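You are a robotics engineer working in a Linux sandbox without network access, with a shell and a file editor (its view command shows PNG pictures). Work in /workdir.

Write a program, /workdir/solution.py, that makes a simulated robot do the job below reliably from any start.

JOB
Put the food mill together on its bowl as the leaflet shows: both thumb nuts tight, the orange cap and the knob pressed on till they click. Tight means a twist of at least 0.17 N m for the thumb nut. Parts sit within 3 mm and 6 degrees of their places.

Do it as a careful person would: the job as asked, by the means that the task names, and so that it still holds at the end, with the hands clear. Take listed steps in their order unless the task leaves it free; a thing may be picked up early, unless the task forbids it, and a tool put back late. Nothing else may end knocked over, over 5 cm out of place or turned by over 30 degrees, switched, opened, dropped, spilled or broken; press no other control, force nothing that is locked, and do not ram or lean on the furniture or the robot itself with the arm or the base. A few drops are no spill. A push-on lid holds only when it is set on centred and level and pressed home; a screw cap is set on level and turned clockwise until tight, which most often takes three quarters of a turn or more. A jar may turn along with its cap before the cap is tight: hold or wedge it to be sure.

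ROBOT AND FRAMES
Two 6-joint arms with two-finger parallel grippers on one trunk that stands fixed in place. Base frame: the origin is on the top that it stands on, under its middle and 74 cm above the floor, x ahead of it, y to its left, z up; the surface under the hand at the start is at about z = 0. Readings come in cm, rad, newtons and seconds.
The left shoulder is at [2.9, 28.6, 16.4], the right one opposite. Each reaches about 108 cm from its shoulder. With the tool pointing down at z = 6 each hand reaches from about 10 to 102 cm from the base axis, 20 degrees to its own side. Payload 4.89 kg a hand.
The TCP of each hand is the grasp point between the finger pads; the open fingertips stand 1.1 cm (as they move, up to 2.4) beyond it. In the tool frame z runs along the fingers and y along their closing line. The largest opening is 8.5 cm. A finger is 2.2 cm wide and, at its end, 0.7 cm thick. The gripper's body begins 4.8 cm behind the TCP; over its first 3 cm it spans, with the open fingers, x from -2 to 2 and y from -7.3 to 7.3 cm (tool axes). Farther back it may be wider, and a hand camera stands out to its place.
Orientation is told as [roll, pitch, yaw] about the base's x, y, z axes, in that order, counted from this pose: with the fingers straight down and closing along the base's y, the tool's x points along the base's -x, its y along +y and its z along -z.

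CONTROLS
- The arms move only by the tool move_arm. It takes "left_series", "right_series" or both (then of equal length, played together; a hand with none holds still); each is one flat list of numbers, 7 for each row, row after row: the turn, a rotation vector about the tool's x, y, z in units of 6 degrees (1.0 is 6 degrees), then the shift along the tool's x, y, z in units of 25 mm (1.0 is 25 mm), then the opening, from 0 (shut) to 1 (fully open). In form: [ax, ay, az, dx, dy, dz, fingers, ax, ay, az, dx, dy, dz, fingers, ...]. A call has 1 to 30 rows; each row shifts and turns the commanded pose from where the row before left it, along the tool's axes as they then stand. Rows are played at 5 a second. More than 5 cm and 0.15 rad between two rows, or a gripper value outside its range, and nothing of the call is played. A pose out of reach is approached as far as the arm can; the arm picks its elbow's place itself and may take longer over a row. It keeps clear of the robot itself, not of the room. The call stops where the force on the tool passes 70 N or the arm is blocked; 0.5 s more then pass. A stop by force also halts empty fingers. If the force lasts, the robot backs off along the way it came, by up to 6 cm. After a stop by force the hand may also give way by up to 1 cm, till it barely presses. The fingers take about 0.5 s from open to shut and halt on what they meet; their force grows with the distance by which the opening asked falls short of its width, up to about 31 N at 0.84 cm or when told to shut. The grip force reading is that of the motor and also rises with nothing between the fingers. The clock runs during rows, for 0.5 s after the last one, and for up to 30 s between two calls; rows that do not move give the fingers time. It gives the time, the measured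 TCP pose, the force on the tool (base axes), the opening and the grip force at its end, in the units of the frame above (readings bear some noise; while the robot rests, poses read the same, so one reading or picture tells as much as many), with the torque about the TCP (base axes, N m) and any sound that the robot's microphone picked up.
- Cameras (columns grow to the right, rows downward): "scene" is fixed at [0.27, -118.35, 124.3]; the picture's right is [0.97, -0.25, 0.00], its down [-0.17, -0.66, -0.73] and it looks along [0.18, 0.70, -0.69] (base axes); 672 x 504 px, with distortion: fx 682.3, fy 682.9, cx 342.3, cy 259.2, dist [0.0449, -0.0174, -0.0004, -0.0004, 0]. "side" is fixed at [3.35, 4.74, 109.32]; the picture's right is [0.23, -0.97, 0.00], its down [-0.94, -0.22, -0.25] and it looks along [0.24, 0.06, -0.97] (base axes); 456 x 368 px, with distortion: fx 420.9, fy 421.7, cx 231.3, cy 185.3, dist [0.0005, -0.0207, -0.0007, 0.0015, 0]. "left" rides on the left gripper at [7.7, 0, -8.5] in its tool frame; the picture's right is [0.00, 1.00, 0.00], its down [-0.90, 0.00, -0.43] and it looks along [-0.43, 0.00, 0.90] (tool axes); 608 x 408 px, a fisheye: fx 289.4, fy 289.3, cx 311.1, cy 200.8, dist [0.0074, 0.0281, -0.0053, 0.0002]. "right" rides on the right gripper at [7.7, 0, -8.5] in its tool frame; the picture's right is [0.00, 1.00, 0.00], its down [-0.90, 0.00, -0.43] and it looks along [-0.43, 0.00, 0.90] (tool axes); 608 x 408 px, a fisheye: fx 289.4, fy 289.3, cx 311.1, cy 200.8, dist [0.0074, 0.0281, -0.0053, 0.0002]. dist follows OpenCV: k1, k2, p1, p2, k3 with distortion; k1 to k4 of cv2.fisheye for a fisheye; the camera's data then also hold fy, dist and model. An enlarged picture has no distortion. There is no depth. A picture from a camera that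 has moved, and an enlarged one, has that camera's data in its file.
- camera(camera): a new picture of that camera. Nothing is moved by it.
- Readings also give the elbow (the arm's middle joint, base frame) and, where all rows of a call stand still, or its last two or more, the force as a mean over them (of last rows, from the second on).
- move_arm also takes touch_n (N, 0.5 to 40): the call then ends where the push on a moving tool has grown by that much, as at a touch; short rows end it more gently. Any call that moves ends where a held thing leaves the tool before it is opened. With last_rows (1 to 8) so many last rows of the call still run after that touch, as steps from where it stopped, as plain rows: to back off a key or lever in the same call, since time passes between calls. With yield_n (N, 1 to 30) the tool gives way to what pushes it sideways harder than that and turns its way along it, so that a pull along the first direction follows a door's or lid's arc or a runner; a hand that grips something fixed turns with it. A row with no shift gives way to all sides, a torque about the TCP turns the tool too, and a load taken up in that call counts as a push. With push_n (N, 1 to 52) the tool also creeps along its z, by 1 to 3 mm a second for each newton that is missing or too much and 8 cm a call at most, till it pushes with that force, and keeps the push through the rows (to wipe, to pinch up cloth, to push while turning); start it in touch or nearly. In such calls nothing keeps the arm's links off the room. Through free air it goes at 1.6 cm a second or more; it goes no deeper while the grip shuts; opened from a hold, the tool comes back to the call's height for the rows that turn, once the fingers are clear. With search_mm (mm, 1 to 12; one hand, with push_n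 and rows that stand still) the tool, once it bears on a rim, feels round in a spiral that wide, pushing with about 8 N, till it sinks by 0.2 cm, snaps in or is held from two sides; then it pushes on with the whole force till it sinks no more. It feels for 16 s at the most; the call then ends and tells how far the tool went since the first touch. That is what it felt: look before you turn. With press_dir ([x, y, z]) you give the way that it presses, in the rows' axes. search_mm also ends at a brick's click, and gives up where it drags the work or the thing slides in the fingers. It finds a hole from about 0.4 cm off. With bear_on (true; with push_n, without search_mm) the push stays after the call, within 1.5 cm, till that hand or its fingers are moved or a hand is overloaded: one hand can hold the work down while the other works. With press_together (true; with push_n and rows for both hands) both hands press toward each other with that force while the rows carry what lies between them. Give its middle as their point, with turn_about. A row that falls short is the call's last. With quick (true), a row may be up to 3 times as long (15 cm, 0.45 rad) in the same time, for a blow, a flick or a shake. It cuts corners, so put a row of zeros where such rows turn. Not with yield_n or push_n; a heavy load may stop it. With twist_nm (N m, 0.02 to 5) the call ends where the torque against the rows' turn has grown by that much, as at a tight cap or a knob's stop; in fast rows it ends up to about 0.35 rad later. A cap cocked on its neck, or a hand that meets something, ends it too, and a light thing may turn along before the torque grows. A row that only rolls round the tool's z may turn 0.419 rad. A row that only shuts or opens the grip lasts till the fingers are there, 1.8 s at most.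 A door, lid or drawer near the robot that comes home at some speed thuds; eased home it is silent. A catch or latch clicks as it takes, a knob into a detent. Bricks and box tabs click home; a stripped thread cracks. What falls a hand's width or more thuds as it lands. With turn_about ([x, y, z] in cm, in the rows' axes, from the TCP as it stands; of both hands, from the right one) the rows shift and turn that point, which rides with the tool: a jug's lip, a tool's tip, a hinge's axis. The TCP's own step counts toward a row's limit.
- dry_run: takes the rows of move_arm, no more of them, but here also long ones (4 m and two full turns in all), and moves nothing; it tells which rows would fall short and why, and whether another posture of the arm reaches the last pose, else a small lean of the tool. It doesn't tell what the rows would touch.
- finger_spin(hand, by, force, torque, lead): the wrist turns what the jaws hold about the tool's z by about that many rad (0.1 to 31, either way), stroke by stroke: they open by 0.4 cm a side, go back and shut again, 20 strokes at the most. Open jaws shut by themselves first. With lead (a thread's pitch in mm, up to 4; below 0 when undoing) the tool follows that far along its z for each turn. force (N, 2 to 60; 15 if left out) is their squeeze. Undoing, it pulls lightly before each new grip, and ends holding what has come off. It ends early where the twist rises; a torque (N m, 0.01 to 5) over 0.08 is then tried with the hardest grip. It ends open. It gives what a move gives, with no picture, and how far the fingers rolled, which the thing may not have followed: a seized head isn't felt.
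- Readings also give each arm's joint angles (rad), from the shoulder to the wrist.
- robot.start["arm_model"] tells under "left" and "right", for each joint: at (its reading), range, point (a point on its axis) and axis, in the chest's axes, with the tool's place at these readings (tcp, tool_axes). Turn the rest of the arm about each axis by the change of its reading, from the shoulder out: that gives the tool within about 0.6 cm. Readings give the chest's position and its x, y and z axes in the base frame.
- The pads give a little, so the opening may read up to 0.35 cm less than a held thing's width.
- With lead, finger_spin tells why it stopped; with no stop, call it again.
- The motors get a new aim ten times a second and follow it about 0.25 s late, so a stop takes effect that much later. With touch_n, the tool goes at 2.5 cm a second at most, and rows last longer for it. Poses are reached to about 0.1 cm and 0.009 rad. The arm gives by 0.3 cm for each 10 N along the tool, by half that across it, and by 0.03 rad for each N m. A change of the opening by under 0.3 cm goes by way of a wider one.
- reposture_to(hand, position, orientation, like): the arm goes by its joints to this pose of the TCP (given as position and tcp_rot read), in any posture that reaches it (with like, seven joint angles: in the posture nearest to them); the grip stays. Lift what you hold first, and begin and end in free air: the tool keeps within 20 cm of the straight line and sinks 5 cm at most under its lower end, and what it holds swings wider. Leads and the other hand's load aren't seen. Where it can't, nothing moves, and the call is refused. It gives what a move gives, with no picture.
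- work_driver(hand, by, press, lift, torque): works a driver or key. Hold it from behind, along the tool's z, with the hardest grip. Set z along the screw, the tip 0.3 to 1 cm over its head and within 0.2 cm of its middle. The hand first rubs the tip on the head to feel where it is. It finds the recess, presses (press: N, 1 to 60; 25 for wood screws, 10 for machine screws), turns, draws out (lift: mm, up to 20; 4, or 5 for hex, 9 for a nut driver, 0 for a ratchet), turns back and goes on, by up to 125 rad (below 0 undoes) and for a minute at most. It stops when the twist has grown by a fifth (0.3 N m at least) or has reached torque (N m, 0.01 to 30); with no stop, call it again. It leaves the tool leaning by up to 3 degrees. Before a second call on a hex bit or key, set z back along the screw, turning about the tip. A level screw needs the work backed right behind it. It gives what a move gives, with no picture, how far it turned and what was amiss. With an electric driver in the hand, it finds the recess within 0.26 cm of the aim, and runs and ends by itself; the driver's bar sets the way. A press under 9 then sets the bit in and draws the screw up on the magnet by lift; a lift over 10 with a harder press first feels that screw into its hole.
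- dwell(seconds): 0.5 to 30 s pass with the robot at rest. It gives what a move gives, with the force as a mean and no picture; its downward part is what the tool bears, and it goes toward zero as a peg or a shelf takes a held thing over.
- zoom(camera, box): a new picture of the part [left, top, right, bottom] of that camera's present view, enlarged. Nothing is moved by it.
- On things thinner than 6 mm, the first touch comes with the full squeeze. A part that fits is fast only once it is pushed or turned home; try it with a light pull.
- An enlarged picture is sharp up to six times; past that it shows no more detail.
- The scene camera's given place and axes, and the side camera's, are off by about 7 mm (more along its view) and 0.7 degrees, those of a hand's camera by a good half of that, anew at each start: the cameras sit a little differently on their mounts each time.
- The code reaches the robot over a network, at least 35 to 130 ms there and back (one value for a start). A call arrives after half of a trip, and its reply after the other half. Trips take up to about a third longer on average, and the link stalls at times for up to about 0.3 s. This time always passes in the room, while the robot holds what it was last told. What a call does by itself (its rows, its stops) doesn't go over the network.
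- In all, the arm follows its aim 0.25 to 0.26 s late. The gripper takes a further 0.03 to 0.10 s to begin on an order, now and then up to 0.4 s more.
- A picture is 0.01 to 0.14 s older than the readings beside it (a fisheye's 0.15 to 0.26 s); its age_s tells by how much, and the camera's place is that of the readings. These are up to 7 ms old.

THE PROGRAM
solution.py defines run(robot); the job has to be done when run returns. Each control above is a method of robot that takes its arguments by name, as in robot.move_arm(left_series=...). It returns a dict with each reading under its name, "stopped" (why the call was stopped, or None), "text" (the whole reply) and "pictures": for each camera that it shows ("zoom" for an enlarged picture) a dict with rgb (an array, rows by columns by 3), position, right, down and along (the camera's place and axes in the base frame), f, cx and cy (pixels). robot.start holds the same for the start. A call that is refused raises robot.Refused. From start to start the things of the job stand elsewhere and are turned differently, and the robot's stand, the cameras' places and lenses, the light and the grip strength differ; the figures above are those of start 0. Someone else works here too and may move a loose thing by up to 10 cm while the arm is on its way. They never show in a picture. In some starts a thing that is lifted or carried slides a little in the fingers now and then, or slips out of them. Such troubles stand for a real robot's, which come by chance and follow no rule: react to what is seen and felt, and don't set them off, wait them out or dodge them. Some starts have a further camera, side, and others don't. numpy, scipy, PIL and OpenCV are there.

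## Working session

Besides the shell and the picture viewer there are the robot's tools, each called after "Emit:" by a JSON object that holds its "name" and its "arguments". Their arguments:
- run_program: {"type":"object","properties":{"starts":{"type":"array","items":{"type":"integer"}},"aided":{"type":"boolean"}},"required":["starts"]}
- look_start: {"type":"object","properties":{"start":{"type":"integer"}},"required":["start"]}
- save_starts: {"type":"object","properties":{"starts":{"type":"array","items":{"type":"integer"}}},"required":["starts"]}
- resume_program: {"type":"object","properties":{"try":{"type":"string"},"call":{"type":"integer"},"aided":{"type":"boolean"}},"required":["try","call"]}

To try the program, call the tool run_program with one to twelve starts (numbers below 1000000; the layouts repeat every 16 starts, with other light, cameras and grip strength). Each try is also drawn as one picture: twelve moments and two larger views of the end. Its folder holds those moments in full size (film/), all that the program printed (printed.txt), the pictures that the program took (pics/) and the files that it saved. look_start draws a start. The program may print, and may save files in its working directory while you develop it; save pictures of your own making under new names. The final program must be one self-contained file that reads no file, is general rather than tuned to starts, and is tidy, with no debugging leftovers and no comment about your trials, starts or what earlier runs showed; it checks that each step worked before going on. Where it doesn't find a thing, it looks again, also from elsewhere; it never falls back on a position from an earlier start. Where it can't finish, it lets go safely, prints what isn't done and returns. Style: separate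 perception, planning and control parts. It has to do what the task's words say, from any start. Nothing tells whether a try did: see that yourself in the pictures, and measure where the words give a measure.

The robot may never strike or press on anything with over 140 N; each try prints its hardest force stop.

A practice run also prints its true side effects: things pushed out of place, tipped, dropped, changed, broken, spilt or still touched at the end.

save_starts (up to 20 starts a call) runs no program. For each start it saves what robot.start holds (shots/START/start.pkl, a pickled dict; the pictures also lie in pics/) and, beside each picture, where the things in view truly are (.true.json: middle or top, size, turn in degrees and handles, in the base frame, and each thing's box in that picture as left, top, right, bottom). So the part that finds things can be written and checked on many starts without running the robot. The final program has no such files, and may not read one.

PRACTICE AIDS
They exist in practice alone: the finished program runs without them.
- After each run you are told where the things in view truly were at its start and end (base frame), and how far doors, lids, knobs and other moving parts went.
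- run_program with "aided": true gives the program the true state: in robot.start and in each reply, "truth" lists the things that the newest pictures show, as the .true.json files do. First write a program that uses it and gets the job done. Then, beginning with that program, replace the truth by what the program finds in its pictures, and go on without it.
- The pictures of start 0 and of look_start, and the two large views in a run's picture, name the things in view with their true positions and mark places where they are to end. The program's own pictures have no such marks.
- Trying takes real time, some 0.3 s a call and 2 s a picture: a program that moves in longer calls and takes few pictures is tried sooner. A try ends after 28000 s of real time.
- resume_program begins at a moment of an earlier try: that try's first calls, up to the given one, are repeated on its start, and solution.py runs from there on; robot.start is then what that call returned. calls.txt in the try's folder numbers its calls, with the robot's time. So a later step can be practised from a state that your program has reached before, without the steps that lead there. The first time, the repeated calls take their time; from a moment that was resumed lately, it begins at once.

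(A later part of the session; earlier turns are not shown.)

```bash
cd /workdir && wc -l src/*.py && cat src/s5_job.py
```

```text
  182 src/s1_geom.py
  119 src/s1b_parts.py
  477 src/s2_see.py
  341 src/s3_plan.py
  145 src/s4_ctrl.py
  550 src/s5_job.py
 1814 total


# =============================================================================
# The job: keeping track of the bench, handling parts and assembling the mill
# =============================================================================

class Bench:
    """What is known of the bench, and the moves and pictures that keep it fresh."""

    SURVEY_X, SURVEY_Z, PARKING_Y = 27.0, 30.0, 37.0
    GOOD_SHARE = 0.45

    def __init__(self, robot):
        self.hands = self.left, self.right = Hand(robot, "left"), Hand(robot, "right")
        self.left.other, self.right.other = self.right, self.left
        self.room = Room()
        self.things = mill_things()
        self.bowl, self.hopper = self.things[:2]
        self.trays = [Thing(part) for part in TRAYS]

    def standing(self, *but):
        """The things whose place is known and that are in no hand."""
        return [thing for thing in self.things + self.trays
                if thing.pose is not None and thing not in (*but, self.left.held, self.right.held)]

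    def space(self, hand, things=None):
        things = self.standing() if things is None else things
        return Space(hand.arm, self.room, things, np.concatenate(hand.other.balls))

    def go(self, hand, goal):
        hand.follow(plan_route(self.space(hand), hand.pose, goal, max(hand.opening, hand.width), hand.load))

    def parking(self, hand):
        return shift(self.SURVEY_X, np.sign(hand.arm.base[1]) * self.PARKING_Y, self.SURVEY_Z) @ FINGERS_DOWN

    def park(self, hand):
        if not np.allclose(hand.pose, self.parking(hand), atol=0.3):
            self.go(hand, self.parking(hand))

    def views_of(self, hand, point, size, tilts, margin=1.0):
        """Goes round the point and yields a picture of it from each slant."""
        eyes = []
        for tilt in tilts:
            self.go(hand, plan_viewpoint(self.space(hand), hand.pose, point, size, 16 + size, tilt,
                                         hand.opening, hand.load, eyes))
            view = hand.look(point, 1.05 * size + margin)
            eyes.append(view.eye)
            yield view

    def overview(self):
        """Wide pictures of the whole bench, from two places for each hand."""
        views = []
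        for hand in self.hands:
            self.park(hand)
        for hand in self.hands:
            if not hand.held:
                hand.set_opening(FULL_OPENING)
            side = np.sign(hand.arm.base[1])
            for y in (side * self.PARKING_Y, side * 12):
                self.go(hand, shift(self.SURVEY_X, y, self.SURVEY_Z) @ FINGERS_DOWN)
                views += [hand.look((19, y, 0), 20), hand.look((44, y, 0), 24, pause=0)]
                if abs(y) > 20:
                    views.append(hand.look((24, y + 22 * side, 0), 22, pause=0))
            self.park(hand)
        return views

    def look_about(self):
        """Yields pairs of slanting pictures of one part of the bench after the other."""
        for x, y in itertools.product((self.room.back - 28, 22), (-28, -4, 20, 44)):
            hand = self.left if y > 0 else self.right
            self.park(hand.other)
            try:
                yield list(self.views_of(hand, np.array([x, y, 0.0]), 14, (0.3, 0.7)))
            except Trouble:
                continue

    def get_bearings(self):
        """Measures the room, calibrates both cameras on the bowl and finds all things."""
        for hand in self.hands:
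            hand.line(shift(x=min(self.SURVEY_X - hand.pose[0, 3], 0)) @ hand.pose, stride=4)
        views = self.overview()
        for hand in self.hands:
            hand.optics.balance([view for view in views if view.optics is hand.optics])
        self.room.measure(views)
        for hand in self.hands:
            self.calibrate(hand, views)
            self.park(hand)
        self.room.measure(views)
        self.take_stock(views)

    def calibrate(self, hand, overview):
        singles = ([view] for view in sorted(overview, key=lambda view: abs(view.eye[1])))
        for views in itertools.chain(singles, self.look_about()):
            if self.bowl.pose is None:
                Search(views[:1], self.room).find([self.bowl])
            if self.bowl.pose is not None:
                self.park(hand.other)
                close = list(self.views_of(hand, self.bowl.middle, BOWL.mesh.radius, (0.2, 0.8, 0.5, 0.8)))
                mount, frame, share = fit_mount(upright([*self.bowl.pose[:2, 3], 0]), close)
                if share > 0.58:
                    hand.optics.mount, self.bowl.pose = mount, frame
                    return
                self.bowl.pose = None
        raise Trouble("the bowl was not found")

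    def take_stock(self, views):
        """Finds all loose things anew, looking again from other places for those that are missing."""
        if self.hopper.seated:
            self.find_mill(views)
        mill = [thing for thing in self.things if self.on_mill(thing)]
        loose = [thing for thing in self.things + self.trays if thing not in (*mill, self.left.held, self.right.held)]
        Search(views, self.room, mill).find(loose)
        elsewhere = self.look_about()
        while missing := [thing for thing in loose if thing.pose is None and thing.part not in TRAYS]:
            more = next(elsewhere, None)
            if more is None:
                break
            Search(more, self.room, self.standing()).find(missing)
        self.room.clutter = 0.0
        self.room.right = min(thing.middle[1] - thing.part.mesh.radius for thing in self.standing()) - 9

    def on_mill(self, thing):
        return thing.pose is not None and (thing.pose[2, 3] > 5 or thing is self.bowl and self.hopper.seated)

    def move_mill(self, hopper_pose):
        """Takes note of where the hopper now is, and with it all that it carries."""
        moved = upright([*hopper_pose[:2, 3], self.hopper.pose[2, 3]], yaw_of(hopper_pose)) @ inverse(self.hopper.pose)
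        for thing in self.standing():
            if self.on_mill(thing):
                thing.pose = moved @ thing.pose

    def find_mill(self, views):
        found = Thing(HOPPER)
        Search(views, self.room, floor=self.hopper.pose[2, 3]).find([found])
        if found.pose is not None:
            self.move_mill(found.pose)

    def locate(self, hand, thing):
        """Measures a thing on the bench from close by. Returns the pictures, or None if it has been moved."""
        part = thing.part
        views = list(self.views_of(hand, thing.middle, part.mesh.radius, (0.3, 0.8), margin=1.5))
        found = Thing(part)
        Search(views, self.room, self.standing(thing)).find([found], thing.middle)
        if found.pose is not None and found.score > 0.55 and np.linalg.norm(found.middle - thing.middle) < 2:
            thing.pose = fit_pose(part, found.pose, views, part.spread, others=self.standing(thing))[0]
            return views
        self.take_stock(views + self.overview())
        return None

    def glance(self, hand, point):
        """Follows a slight shift of the mill or the bare bowl from where the hand is. Tells whether it was seen."""
        body = self.hopper if self.hopper.seated else self.bowl
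        spread = body.part.spread * [1, 1, 0.003, 0.1, 0.1, 0.5]
        frame, shares = fit_pose(body.part, body.pose, [hand.look(point, 10.5)], spread, 0.6, self.standing(body))
        if shares[0] < self.GOOD_SHARE:
            return False
        if body is self.hopper:
            self.move_mill(frame)
        else:
            body.pose = frame
        return True

    def inspect(self, hand, *things):
        """Measures the mill and these things on it. A thing that is not there loses its pose."""
        wide, close = [], {thing: [] for thing in things if thing is not self.hopper}
        for view in self.views_of(hand, apply(self.hopper.pose, (0, 0, 6)), 9.0, (0.35, 0.7), margin=2.0):
            wide.append(view)
            for thing in close:
                close[thing].append(hand.look(thing.middle, thing.part.mesh.radius + 1, pause=0))
        frame, shares = fit_pose(HOPPER, self.hopper.pose, wide, HOPPER.spread, 0.8, self.standing(self.hopper))
        if shares.mean() < self.GOOD_SHARE:
            self.take_stock(self.overview())
            raise Trouble("the mill is not where it was")
        self.move_mill(frame)
        for thing, views in close.items():
            guesses = [shift(z=lift) @ thing.pose for lift in np.arange(0, min(thing.part.travel, 2.5), 0.6)]
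            spread = np.maximum(thing.part.spread * 0.5, [0, 0, 0, 0.03, 0.03, 0])
            frame, share = fit_best(thing.part, guesses, views, spread, 0.55, others=self.standing(thing))
            thing.pose = frame if share > 0.35 else None
            thing.score = share


def straightened(part, frame):
    """The pose without its lean, if that is too slight to be measured."""
    if lean_of(frame) > 0.02 + 0.1 / part.mesh.radius:
        return frame
    middle = part.mesh.middle
    return upright(apply(frame, middle), yaw_of(frame)) @ shift(*-middle)


class Handling:
    """Picks things up, watches them in the hand and sets them down."""

    def __init__(self, bench):
        self.bench = bench

    def pick(self, hand, thing, grip, views):
        bench, part = self.bench, thing.part
        hand.opening = part.width + FINGER_PLAY
        bench.go(hand, thing.pose @ grip @ shift(z=-stand_off(part)))
        views = [*views, hand.look(thing.middle, 1.05 * part.mesh.radius + 0.8)]
        frame, shares = fit_pose(part, thing.pose, views, part.spread, others=bench.standing(thing))
        if shares[-1] < 0.6 * shares[:-1].mean():
            raise Trouble(f"the {part.name} is no longer where it was")
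        thing.pose = straightened(part, frame)
        tool = thing.pose @ grip
        if hand.line(tool @ shift(z=-1), touch_n=6) or hand.line(tool, touch_n=6):
            raise Trouble(f"the fingers met something on the way to the {part.name}")
        hand.set_opening(0)
        if abs(hand.width - part.width) > 0.45 or hand.width < part.width / 2:
            raise Trouble(f"the fingers did not close on the {part.name}")
        along_pads = (inverse(hand.pose) @ tool)[:3, 3] * [1, 0, 1]
        hand.held, hand.held_at = thing, shift(*along_pads) @ inverse(grip)
        hand.seen_at = self.sight(hand, [hand.held_at])[0]
        hand.line(shift(z=max(LIFT, part.travel + 1) if bench.on_mill(thing) else LIFT) @ hand.pose, stride=1)
        thing.seated = False

    @staticmethod
    def sight(hand, guesses):
        """The held thing's pose in the tool frame as the camera shows it, and the share of it found."""
        part = hand.held.part
        view = hand.look(apply(hand.pose @ hand.held_at, part.mesh.middle), 1.05 * part.mesh.radius + 1.2, at_load=True)
        spread = (0.2, 0.03, 0.3, 0.015, 0.08, 0.015 if part.period else 1e-4)
        frame, share = fit_best(part, (view.tool @ guess for guess in guesses), [view], spread, 0.6,
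                                basis=view.tool @ shift(z=1.5))
        return inverse(view.tool) @ frame, share

    def watch_load(self, hand):
        """Follows the held thing if it has slid in the fingers."""
        slides = sorted(itertools.product((0, 0.5, -0.5), (0, 0.5, 1.0, -0.5), (0, 0.2, -0.2)), key=np.linalg.norm)
        seen, share = self.sight(hand, [shift(x, 0, z + 1.5) @ turn(y=tip) @ shift(z=-1.5) @ hand.seen_at
                                        for x, z, tip in slides])
        if share < 0.3:
            raise Trouble(f"the {hand.held.part.name} cannot be made out in the fingers")
        points = hand.held.part.mesh.landmarks
        if np.linalg.norm(apply(seen, points) - apply(hand.seen_at, points), axis=1).mean() > 0.12:
            hand.held_at, hand.seen_at = seen @ inverse(hand.seen_at) @ hand.held_at, seen

    @staticmethod
    def release(hand):
        thing, hand.held = hand.held, None
        thing.pose = hand.pose @ hand.held_at
        hand.set_opening(hand.width + 1.2)
        hand.line(hand.pose @ shift(z=-stand_off(thing.part)))

    def set_down(self, hand, suits=lambda frame: True):
        """Stands the held thing on a free spot of the bench, if possible one that suits."""
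        bench, part = self.bench, hand.held.part
        space = bench.space(hand)
        options = []
        for spot in free_spots(space, hand.pose[:3, 3], np.abs(part.mesh.edges[..., :2]).max()):
            goals = np.array([upright(spot, yaw) for yaw in np.radians(range(0, 360, 30))])
            costs = grip_costs(space, goals @ inverse(hand.held_at), part, LIFT)
            options += [goals[index] for index in np.argsort(costs)[:3] if np.isfinite(costs[index])]
        if not options:
            raise Trouble(f"there is no room to set the {part.name} down")
        goal = next((goal for goal in options if suits(goal)), options[0])
        bench.go(hand, shift(z=LIFT) @ goal @ inverse(hand.held_at))
        hand.feel_down(LIFT + 0.3)
        self.release(hand)


class Job:
    """Puts the parts on the mill one after the other, and checks each."""

    ATTEMPTS = 5
    STEADIED = (BRIDGE, NUT, CRANK)  # put on while the other hand holds the handle
    PROBES = [(0, 0, 0), *ring(0.12, 0, sides=5), *ring(0.24, 0, sides=9, phase=0.3)]

    def __init__(self, robot):
        self.bench = Bench(robot)
        self.handling = Handling(self.bench)
        self.holder = self.handle_grip = self.mill_yaw = None
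        self.holding = False

    def run(self):
        bench = self.bench
        bench.get_bearings()
        for thing in bench.things[1:]:
            for attempt in range(self.ATTEMPTS):
                try:
                    self.put_on(thing)
                    break
                except Trouble as trouble:
                    print(f"{thing.part.name}: {trouble}")
                    self.free_hands()
            else:
                raise Trouble(f"gave up on the {thing.part.name}")

    def free_hands(self):
        """Sets down what is held, lets go of everything and parks both hands."""
        bench = self.bench
        for hand in bench.hands:
            if hand.held:
                hand.line(shift(z=hand.held.part.travel + 1) @ hand.pose, stride=0.6, touch_n=10)
        self.let_go_of_handle()
        for hand in bench.hands:
            if hand.held:
                self.handling.set_down(hand)
            elif bench.space(hand).gaps(hand.pose, hand.width)[0] < 1:
                hand.set_opening(hand.width + 1.2)
                hand.line(hand.pose @ shift(z=-4), touch_n=10)
            bench.park(hand)

    # Choices

    def spaces(self, hand, part, things=None):
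        """The spaces in which the hand would take that part and would put it on."""
        bench = self.bench
        space = bench.space(hand, things).beside(hand.other.arm.all_balls(bench.parking(hand.other), FULL_OPENING))
        if part not in self.STEADIED or not bench.hopper.seated:
            return space, space
        return space, space.beside(self.holder.arm.all_balls(bench.hopper.pose @ self.handle_grip, HANDLE_OPENING))

    def seat_of(self, thing):
        seat = thing.host.pose @ thing.seat
        yaw = {HOPPER: self.mill_yaw, CRANK: yaw_of(seat)}.get(thing.part, yaw_of(self.bench.hopper.pose))
        return upright(seat[:3, 3], yaw)

    def transfer(self, hand, thing):
        pitches = (0,) if thing.part in (NUT, HOPPER) else PITCHES
        return plan_transfer(*self.spaces(hand, thing.part), thing, self.seat_of(thing), pitches)

    def workers(self, thing):
        return [self.holder.other] if thing.part in self.STEADIED else self.bench.hands

    def choose_layout(self):
        """Chooses which way the mill is to face and which hand is to hold its handle."""
        bench = self.bench
        loose = [thing for thing in bench.things[2:] if thing.pose is not None]
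        to_left = np.mean([thing.middle[1] for thing in loose if thing.part in self.STEADIED]) < bench.bowl.middle[1]
        best = np.inf, None
        for rank, holder in enumerate(bench.hands if to_left else bench.hands[::-1]):
            for swing in np.radians([0, 20, -20, 45, -45, 70, -70, 95, -95]):
                cost = 150 * rank + 25 * abs(swing)
                if cost + 20 < best[0]:
                    self.holder, self.mill_yaw = holder, swing + np.pi * (holder is bench.left)
                    cost += self.layout_cost(loose)
                    best = min(best, (cost, (holder, self.mill_yaw, self.handle_grip)), key=lambda entry: entry[0])
        if best[1] is None:
            raise Trouble("there is no room for the mill on the bowl")
        self.holder, self.mill_yaw, self.handle_grip = best[1]

    def layout_cost(self, loose):
        bench = self.bench
        placed = Thing(HOPPER, pose=self.seat_of(bench.hopper))
        others = bench.standing(bench.hopper)
        cloud = np.pad(apply(placed.pose, HOPPER.mesh.cloud[::10]), ((0, 0), (0, 1)))
        if bench.space(self.holder, [thing for thing in others if thing is not bench.bowl]).gaps_of(cloud).min() < 0.5:
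            return np.inf
        spaces = {hand: self.spaces(hand, HOPPER, [*others, placed])[0] for hand in bench.hands}
        self.handle_grip, room = plan_hold(spaces[self.holder], spaces[self.holder.other], placed.pose)
        cost = 100 * (0.6 - room) + min(200, *(self.transfer(hand, bench.hopper).cost for hand in bench.hands))
        for thing in loose:
            if np.isfinite(cost) and np.linalg.norm((thing.middle - placed.middle)[:2]) < 25:
                cost += min(400, *(plan_grip(spaces[hand], thing).cost for hand in bench.hands))
        return cost

    # Steps

    def put_on(self, thing):
        bench, part = self.bench, thing.part
        if thing.pose is None or thing.host.pose is None:
            bench.take_stock(bench.overview())
            if thing.pose is None or thing.host.pose is None:
                raise Trouble("it was not found")
        if part is HOPPER:
            self.choose_layout()
        hand, transfer = self.take(thing)
        if part in self.STEADIED:
            self.hold_handle()
        self.insert(hand, self.line_up(hand, transfer.goal))
        if part is NUT:
            self.screw_tight(hand)
        else:
            self.handling.release(hand)
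        self.let_go_of_handle()
        if part in (CAP, KNOB):
            self.press_home(hand, thing)
        self.check(hand, thing)

    def take(self, thing):
        """Picks the thing up so that it can go on the mill, first moving it to a better place if need be."""
        bench = self.bench
        for _ in range(4):
            if thing.pose is None:
                break
            cost, hand = min(((self.transfer(hand, thing).cost, hand) for hand in self.workers(thing)), key=lambda entry: entry[0])
            if not np.isfinite(cost):
                hand = min(bench.hands, key=lambda hand: plan_grip(self.spaces(hand, HOPPER)[0], thing).cost)
            bench.park(hand.other)
            views = bench.locate(hand, thing)
            if views is None:
                continue
            thing.pose = straightened(thing.part, thing.pose)
            transfer = self.transfer(hand, thing) if hand in self.workers(thing) else Transfer(np.inf)
            if np.isfinite(transfer.cost):
                self.handling.pick(hand, thing, transfer.grip, views)
                return hand, transfer
            transfer = plan_grip(bench.space(hand), thing)
            if not np.isfinite(transfer.cost):
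                break
            self.handling.pick(hand, thing, transfer.grip, views)

            def suits(frame):
                moved = replace(thing, pose=frame)
                return any(np.isfinite(self.transfer(worker, moved).cost) for worker in self.workers(thing))

            self.handling.set_down(hand, suits)
        raise Trouble("it cannot be gripped")

    def hold_handle(self):
        hand, bench = self.holder, self.bench
        hand.opening = HANDLE_OPENING
        bench.go(hand, bench.hopper.pose @ self.handle_grip @ shift(z=-HANDLE_STAND_OFF))
        if not bench.glance(hand, apply(bench.hopper.pose, (0, -6, 6))):
            raise Trouble("the mill is not where it was")
        self.holding = True
        tool = bench.hopper.pose @ self.handle_grip
        if hand.line(tool @ shift(z=-1), touch_n=5) or hand.line(tool, touch_n=5):
            raise Trouble("the fingers met something on the way to the handle")
        hand.set_opening(0)
        if abs(hand.width - HANDLE_WIDTH) > 0.45:
            raise Trouble("the fingers did not close on the handle")

    def let_go_of_handle(self):
        if self.holding:
            self.holding, hand = False, self.holder
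            hand.set_opening(HANDLE_OPENING)
            hand.line(hand.pose @ shift(z=-HANDLE_STAND_OFF))
            self.bench.park(hand)

    def line_up(self, hand, goal):
        """Brings the held thing over its seat. Returns its goal as seen from there."""
        bench, thing = self.bench, hand.held
        guide, above = thing.guide, shift(z=thing.part.travel + 1.4)
        spin = turn(z=yaw_of(goal) - yaw_of(self.seat_of(thing)))
        for _ in range(3):
            bench.go(hand, above @ self.seat_of(thing) @ spin @ inverse(hand.held_at))
            self.handling.watch_load(hand)
            if bench.glance(hand, guide.middle if guide is bench.bowl else apply(bench.hopper.pose, (0, 0, 6))):
                break
            if guide is bench.bowl:
                bench.locate(hand, guide)
            else:
                bench.inspect(hand)
        else:
            raise Trouble("the mill cannot be made out")
        if guide not in (bench.bowl, bench.hopper):
            view = hand.look(apply(guide.pose, thing.post), 3.0, pause=0)
            frame, shares = fit_pose(guide.part, guide.pose, [view], [0.15, 0.15, *[1e-3] * 4], 0.25, bench.standing(guide))
            if shares[0] > bench.GOOD_SHARE:
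                guide.pose = frame
        goal = self.seat_of(thing) @ spin
        goal[:2, 3] = apply(guide.pose, thing.post)[:2]
        if bench.space(hand).gaps(goal @ inverse(hand.held_at), hand.width)[0] < -0.1:
            raise Trouble("it has slid too far in the fingers")
        return goal

    def insert(self, hand, goal):
        """Lowers the held thing to its seat. Where it catches, it is lifted and tried a little to the side."""
        thing = hand.held
        stages = [(goal, 0.0)]
        if thing.part is BRIDGE:
            stages = [(goal, 1.6), (pose(self.seat_of(thing)[:3, 3], goal[:3, :3]), 0.0)]
        height = thing.part.travel + 0.4
        for aim, until in stages:
            for probe in self.PROBES:
                hand.creep_to(shift(*probe[:2], height) @ aim @ inverse(hand.held_at), hand.held_at[:3, 3])
                touched = hand.feel_down(height - until + (0 if until else 0.5))
                height = (hand.pose @ hand.held_at)[2, 3] - goal[2, 3]
                if not touched or height < until + 0.4 and until == 0 or thing.part is NUT and self.thread_takes(hand):
                    break
                height += 0.35
            else:
                raise Trouble("it does not go down to its seat")

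    def thread_takes(self, hand):
        """Gives the held nut a first turn, and tries it with a light pull."""
        start = hand.pose
        hand.press(3, [start @ turn(z=angle) for angle in np.arange(0.2, 2.01, 0.2)])
        if hand.line(shift(z=0.4) @ hand.pose, stride=0.1, touch_n=3):
            return True
        hand.line(shift(z=0.5) @ start)
        return False

    def screw_tight(self, hand):
        nut, hand.held = hand.held, None
        nut.pose = hand.pose @ hand.held_at
        turned = 0.0
        for _ in range(4):
            rolled, tight = hand.spin(31, 0.25)
            turned += rolled
            if tight:
                tight = hand.spin(1.5, 0.32)[1]
                break
        nut.pose = self.seat_of(nut)
        hand.line(hand.pose @ shift(z=-stand_off(NUT)))
        if not tight:
            raise Trouble("it does not get tight")

    def press_home(self, hand, thing):
        """Presses the cap or the knob with the shut fingertips until it clicks."""
        if hand.sounds[-1:] == ["snap"]:
            return
        bench = self.bench
        top = apply(thing.pose, (0, 0, thing.part.mesh.high[2]))
        tools = np.array([upright(top, yaw) @ turn(y=pitch) @ FINGERS_DOWN @ shift(z=-fingertip(0))
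                          for pitch in np.radians([0, 15, -15, 30, -30]) for yaw in np.radians(range(0, 360, 15))])
        gaps = bench.space(hand, bench.standing(thing)).gaps(tools, 0)
        outward = thing.host.pose[:3, 0] * [1, 1, 0]
        costs = (np.abs(hand.arm.states(tools)[:, 5]) + 20 * np.maximum(1 - gaps, 0) + 40 * (1 + tools[:, 2, 2]))
        tool = tools[np.argmin(costs)]
        hand.opening = 0.0
        bench.go(hand, shift(z=1.5) @ tool)
        hand.creep_to(shift(z=0.5) @ tool)
        hand.feel_down(1.2, touch=2, stride=0.1)
        steps = [(force, 0.0) for force in (4, 8, 12, 16)] if thing.part is CAP else [(2.5, 0.08)] * 6 + [(4, 0.0)]
        for force, slide in steps:
            if hand.sounds[-1:] == ["snap"]:
                break
            hand.press(force, [shift(*slide * outward) @ hand.pose] * 4)
        hand.line(shift(z=2.5) @ hand.pose, stride=0.6)
        if hand.sounds[-1:] != ["snap"]:
            raise Trouble("it does not click")

    def check(self, hand, thing):
        """Makes sure from two pictures that the thing sits in its place."""
        bench = self.bench
        if thing.part is HOPPER:
            thing.pose = self.seat_of(thing)
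        bench.inspect(hand, thing)
        if thing.pose is None:
            raise Trouble("it is not on the mill")
        miss = inverse(thing.host.pose @ thing.seat) @ thing.pose
        if np.linalg.norm(miss[:3, 3]) > 0.3 or lean_of(miss) > 0.1 + 0.05 / thing.part.mesh.radius:
            raise Trouble("it does not sit in its place")
        thing.seated = True
        hand.sounds.clear()


def run(robot):
    job = Job(robot)
    try:
        job.run()
    except Trouble as trouble:
        print(f"Stopped: {trouble}.")
    job.free_hands()
    undone = [thing.part.name for thing in job.bench.things[1:] if not thing.seated]
    print(f"Not done: {', '.join(undone)}." if undone else "The mill is assembled.")
```

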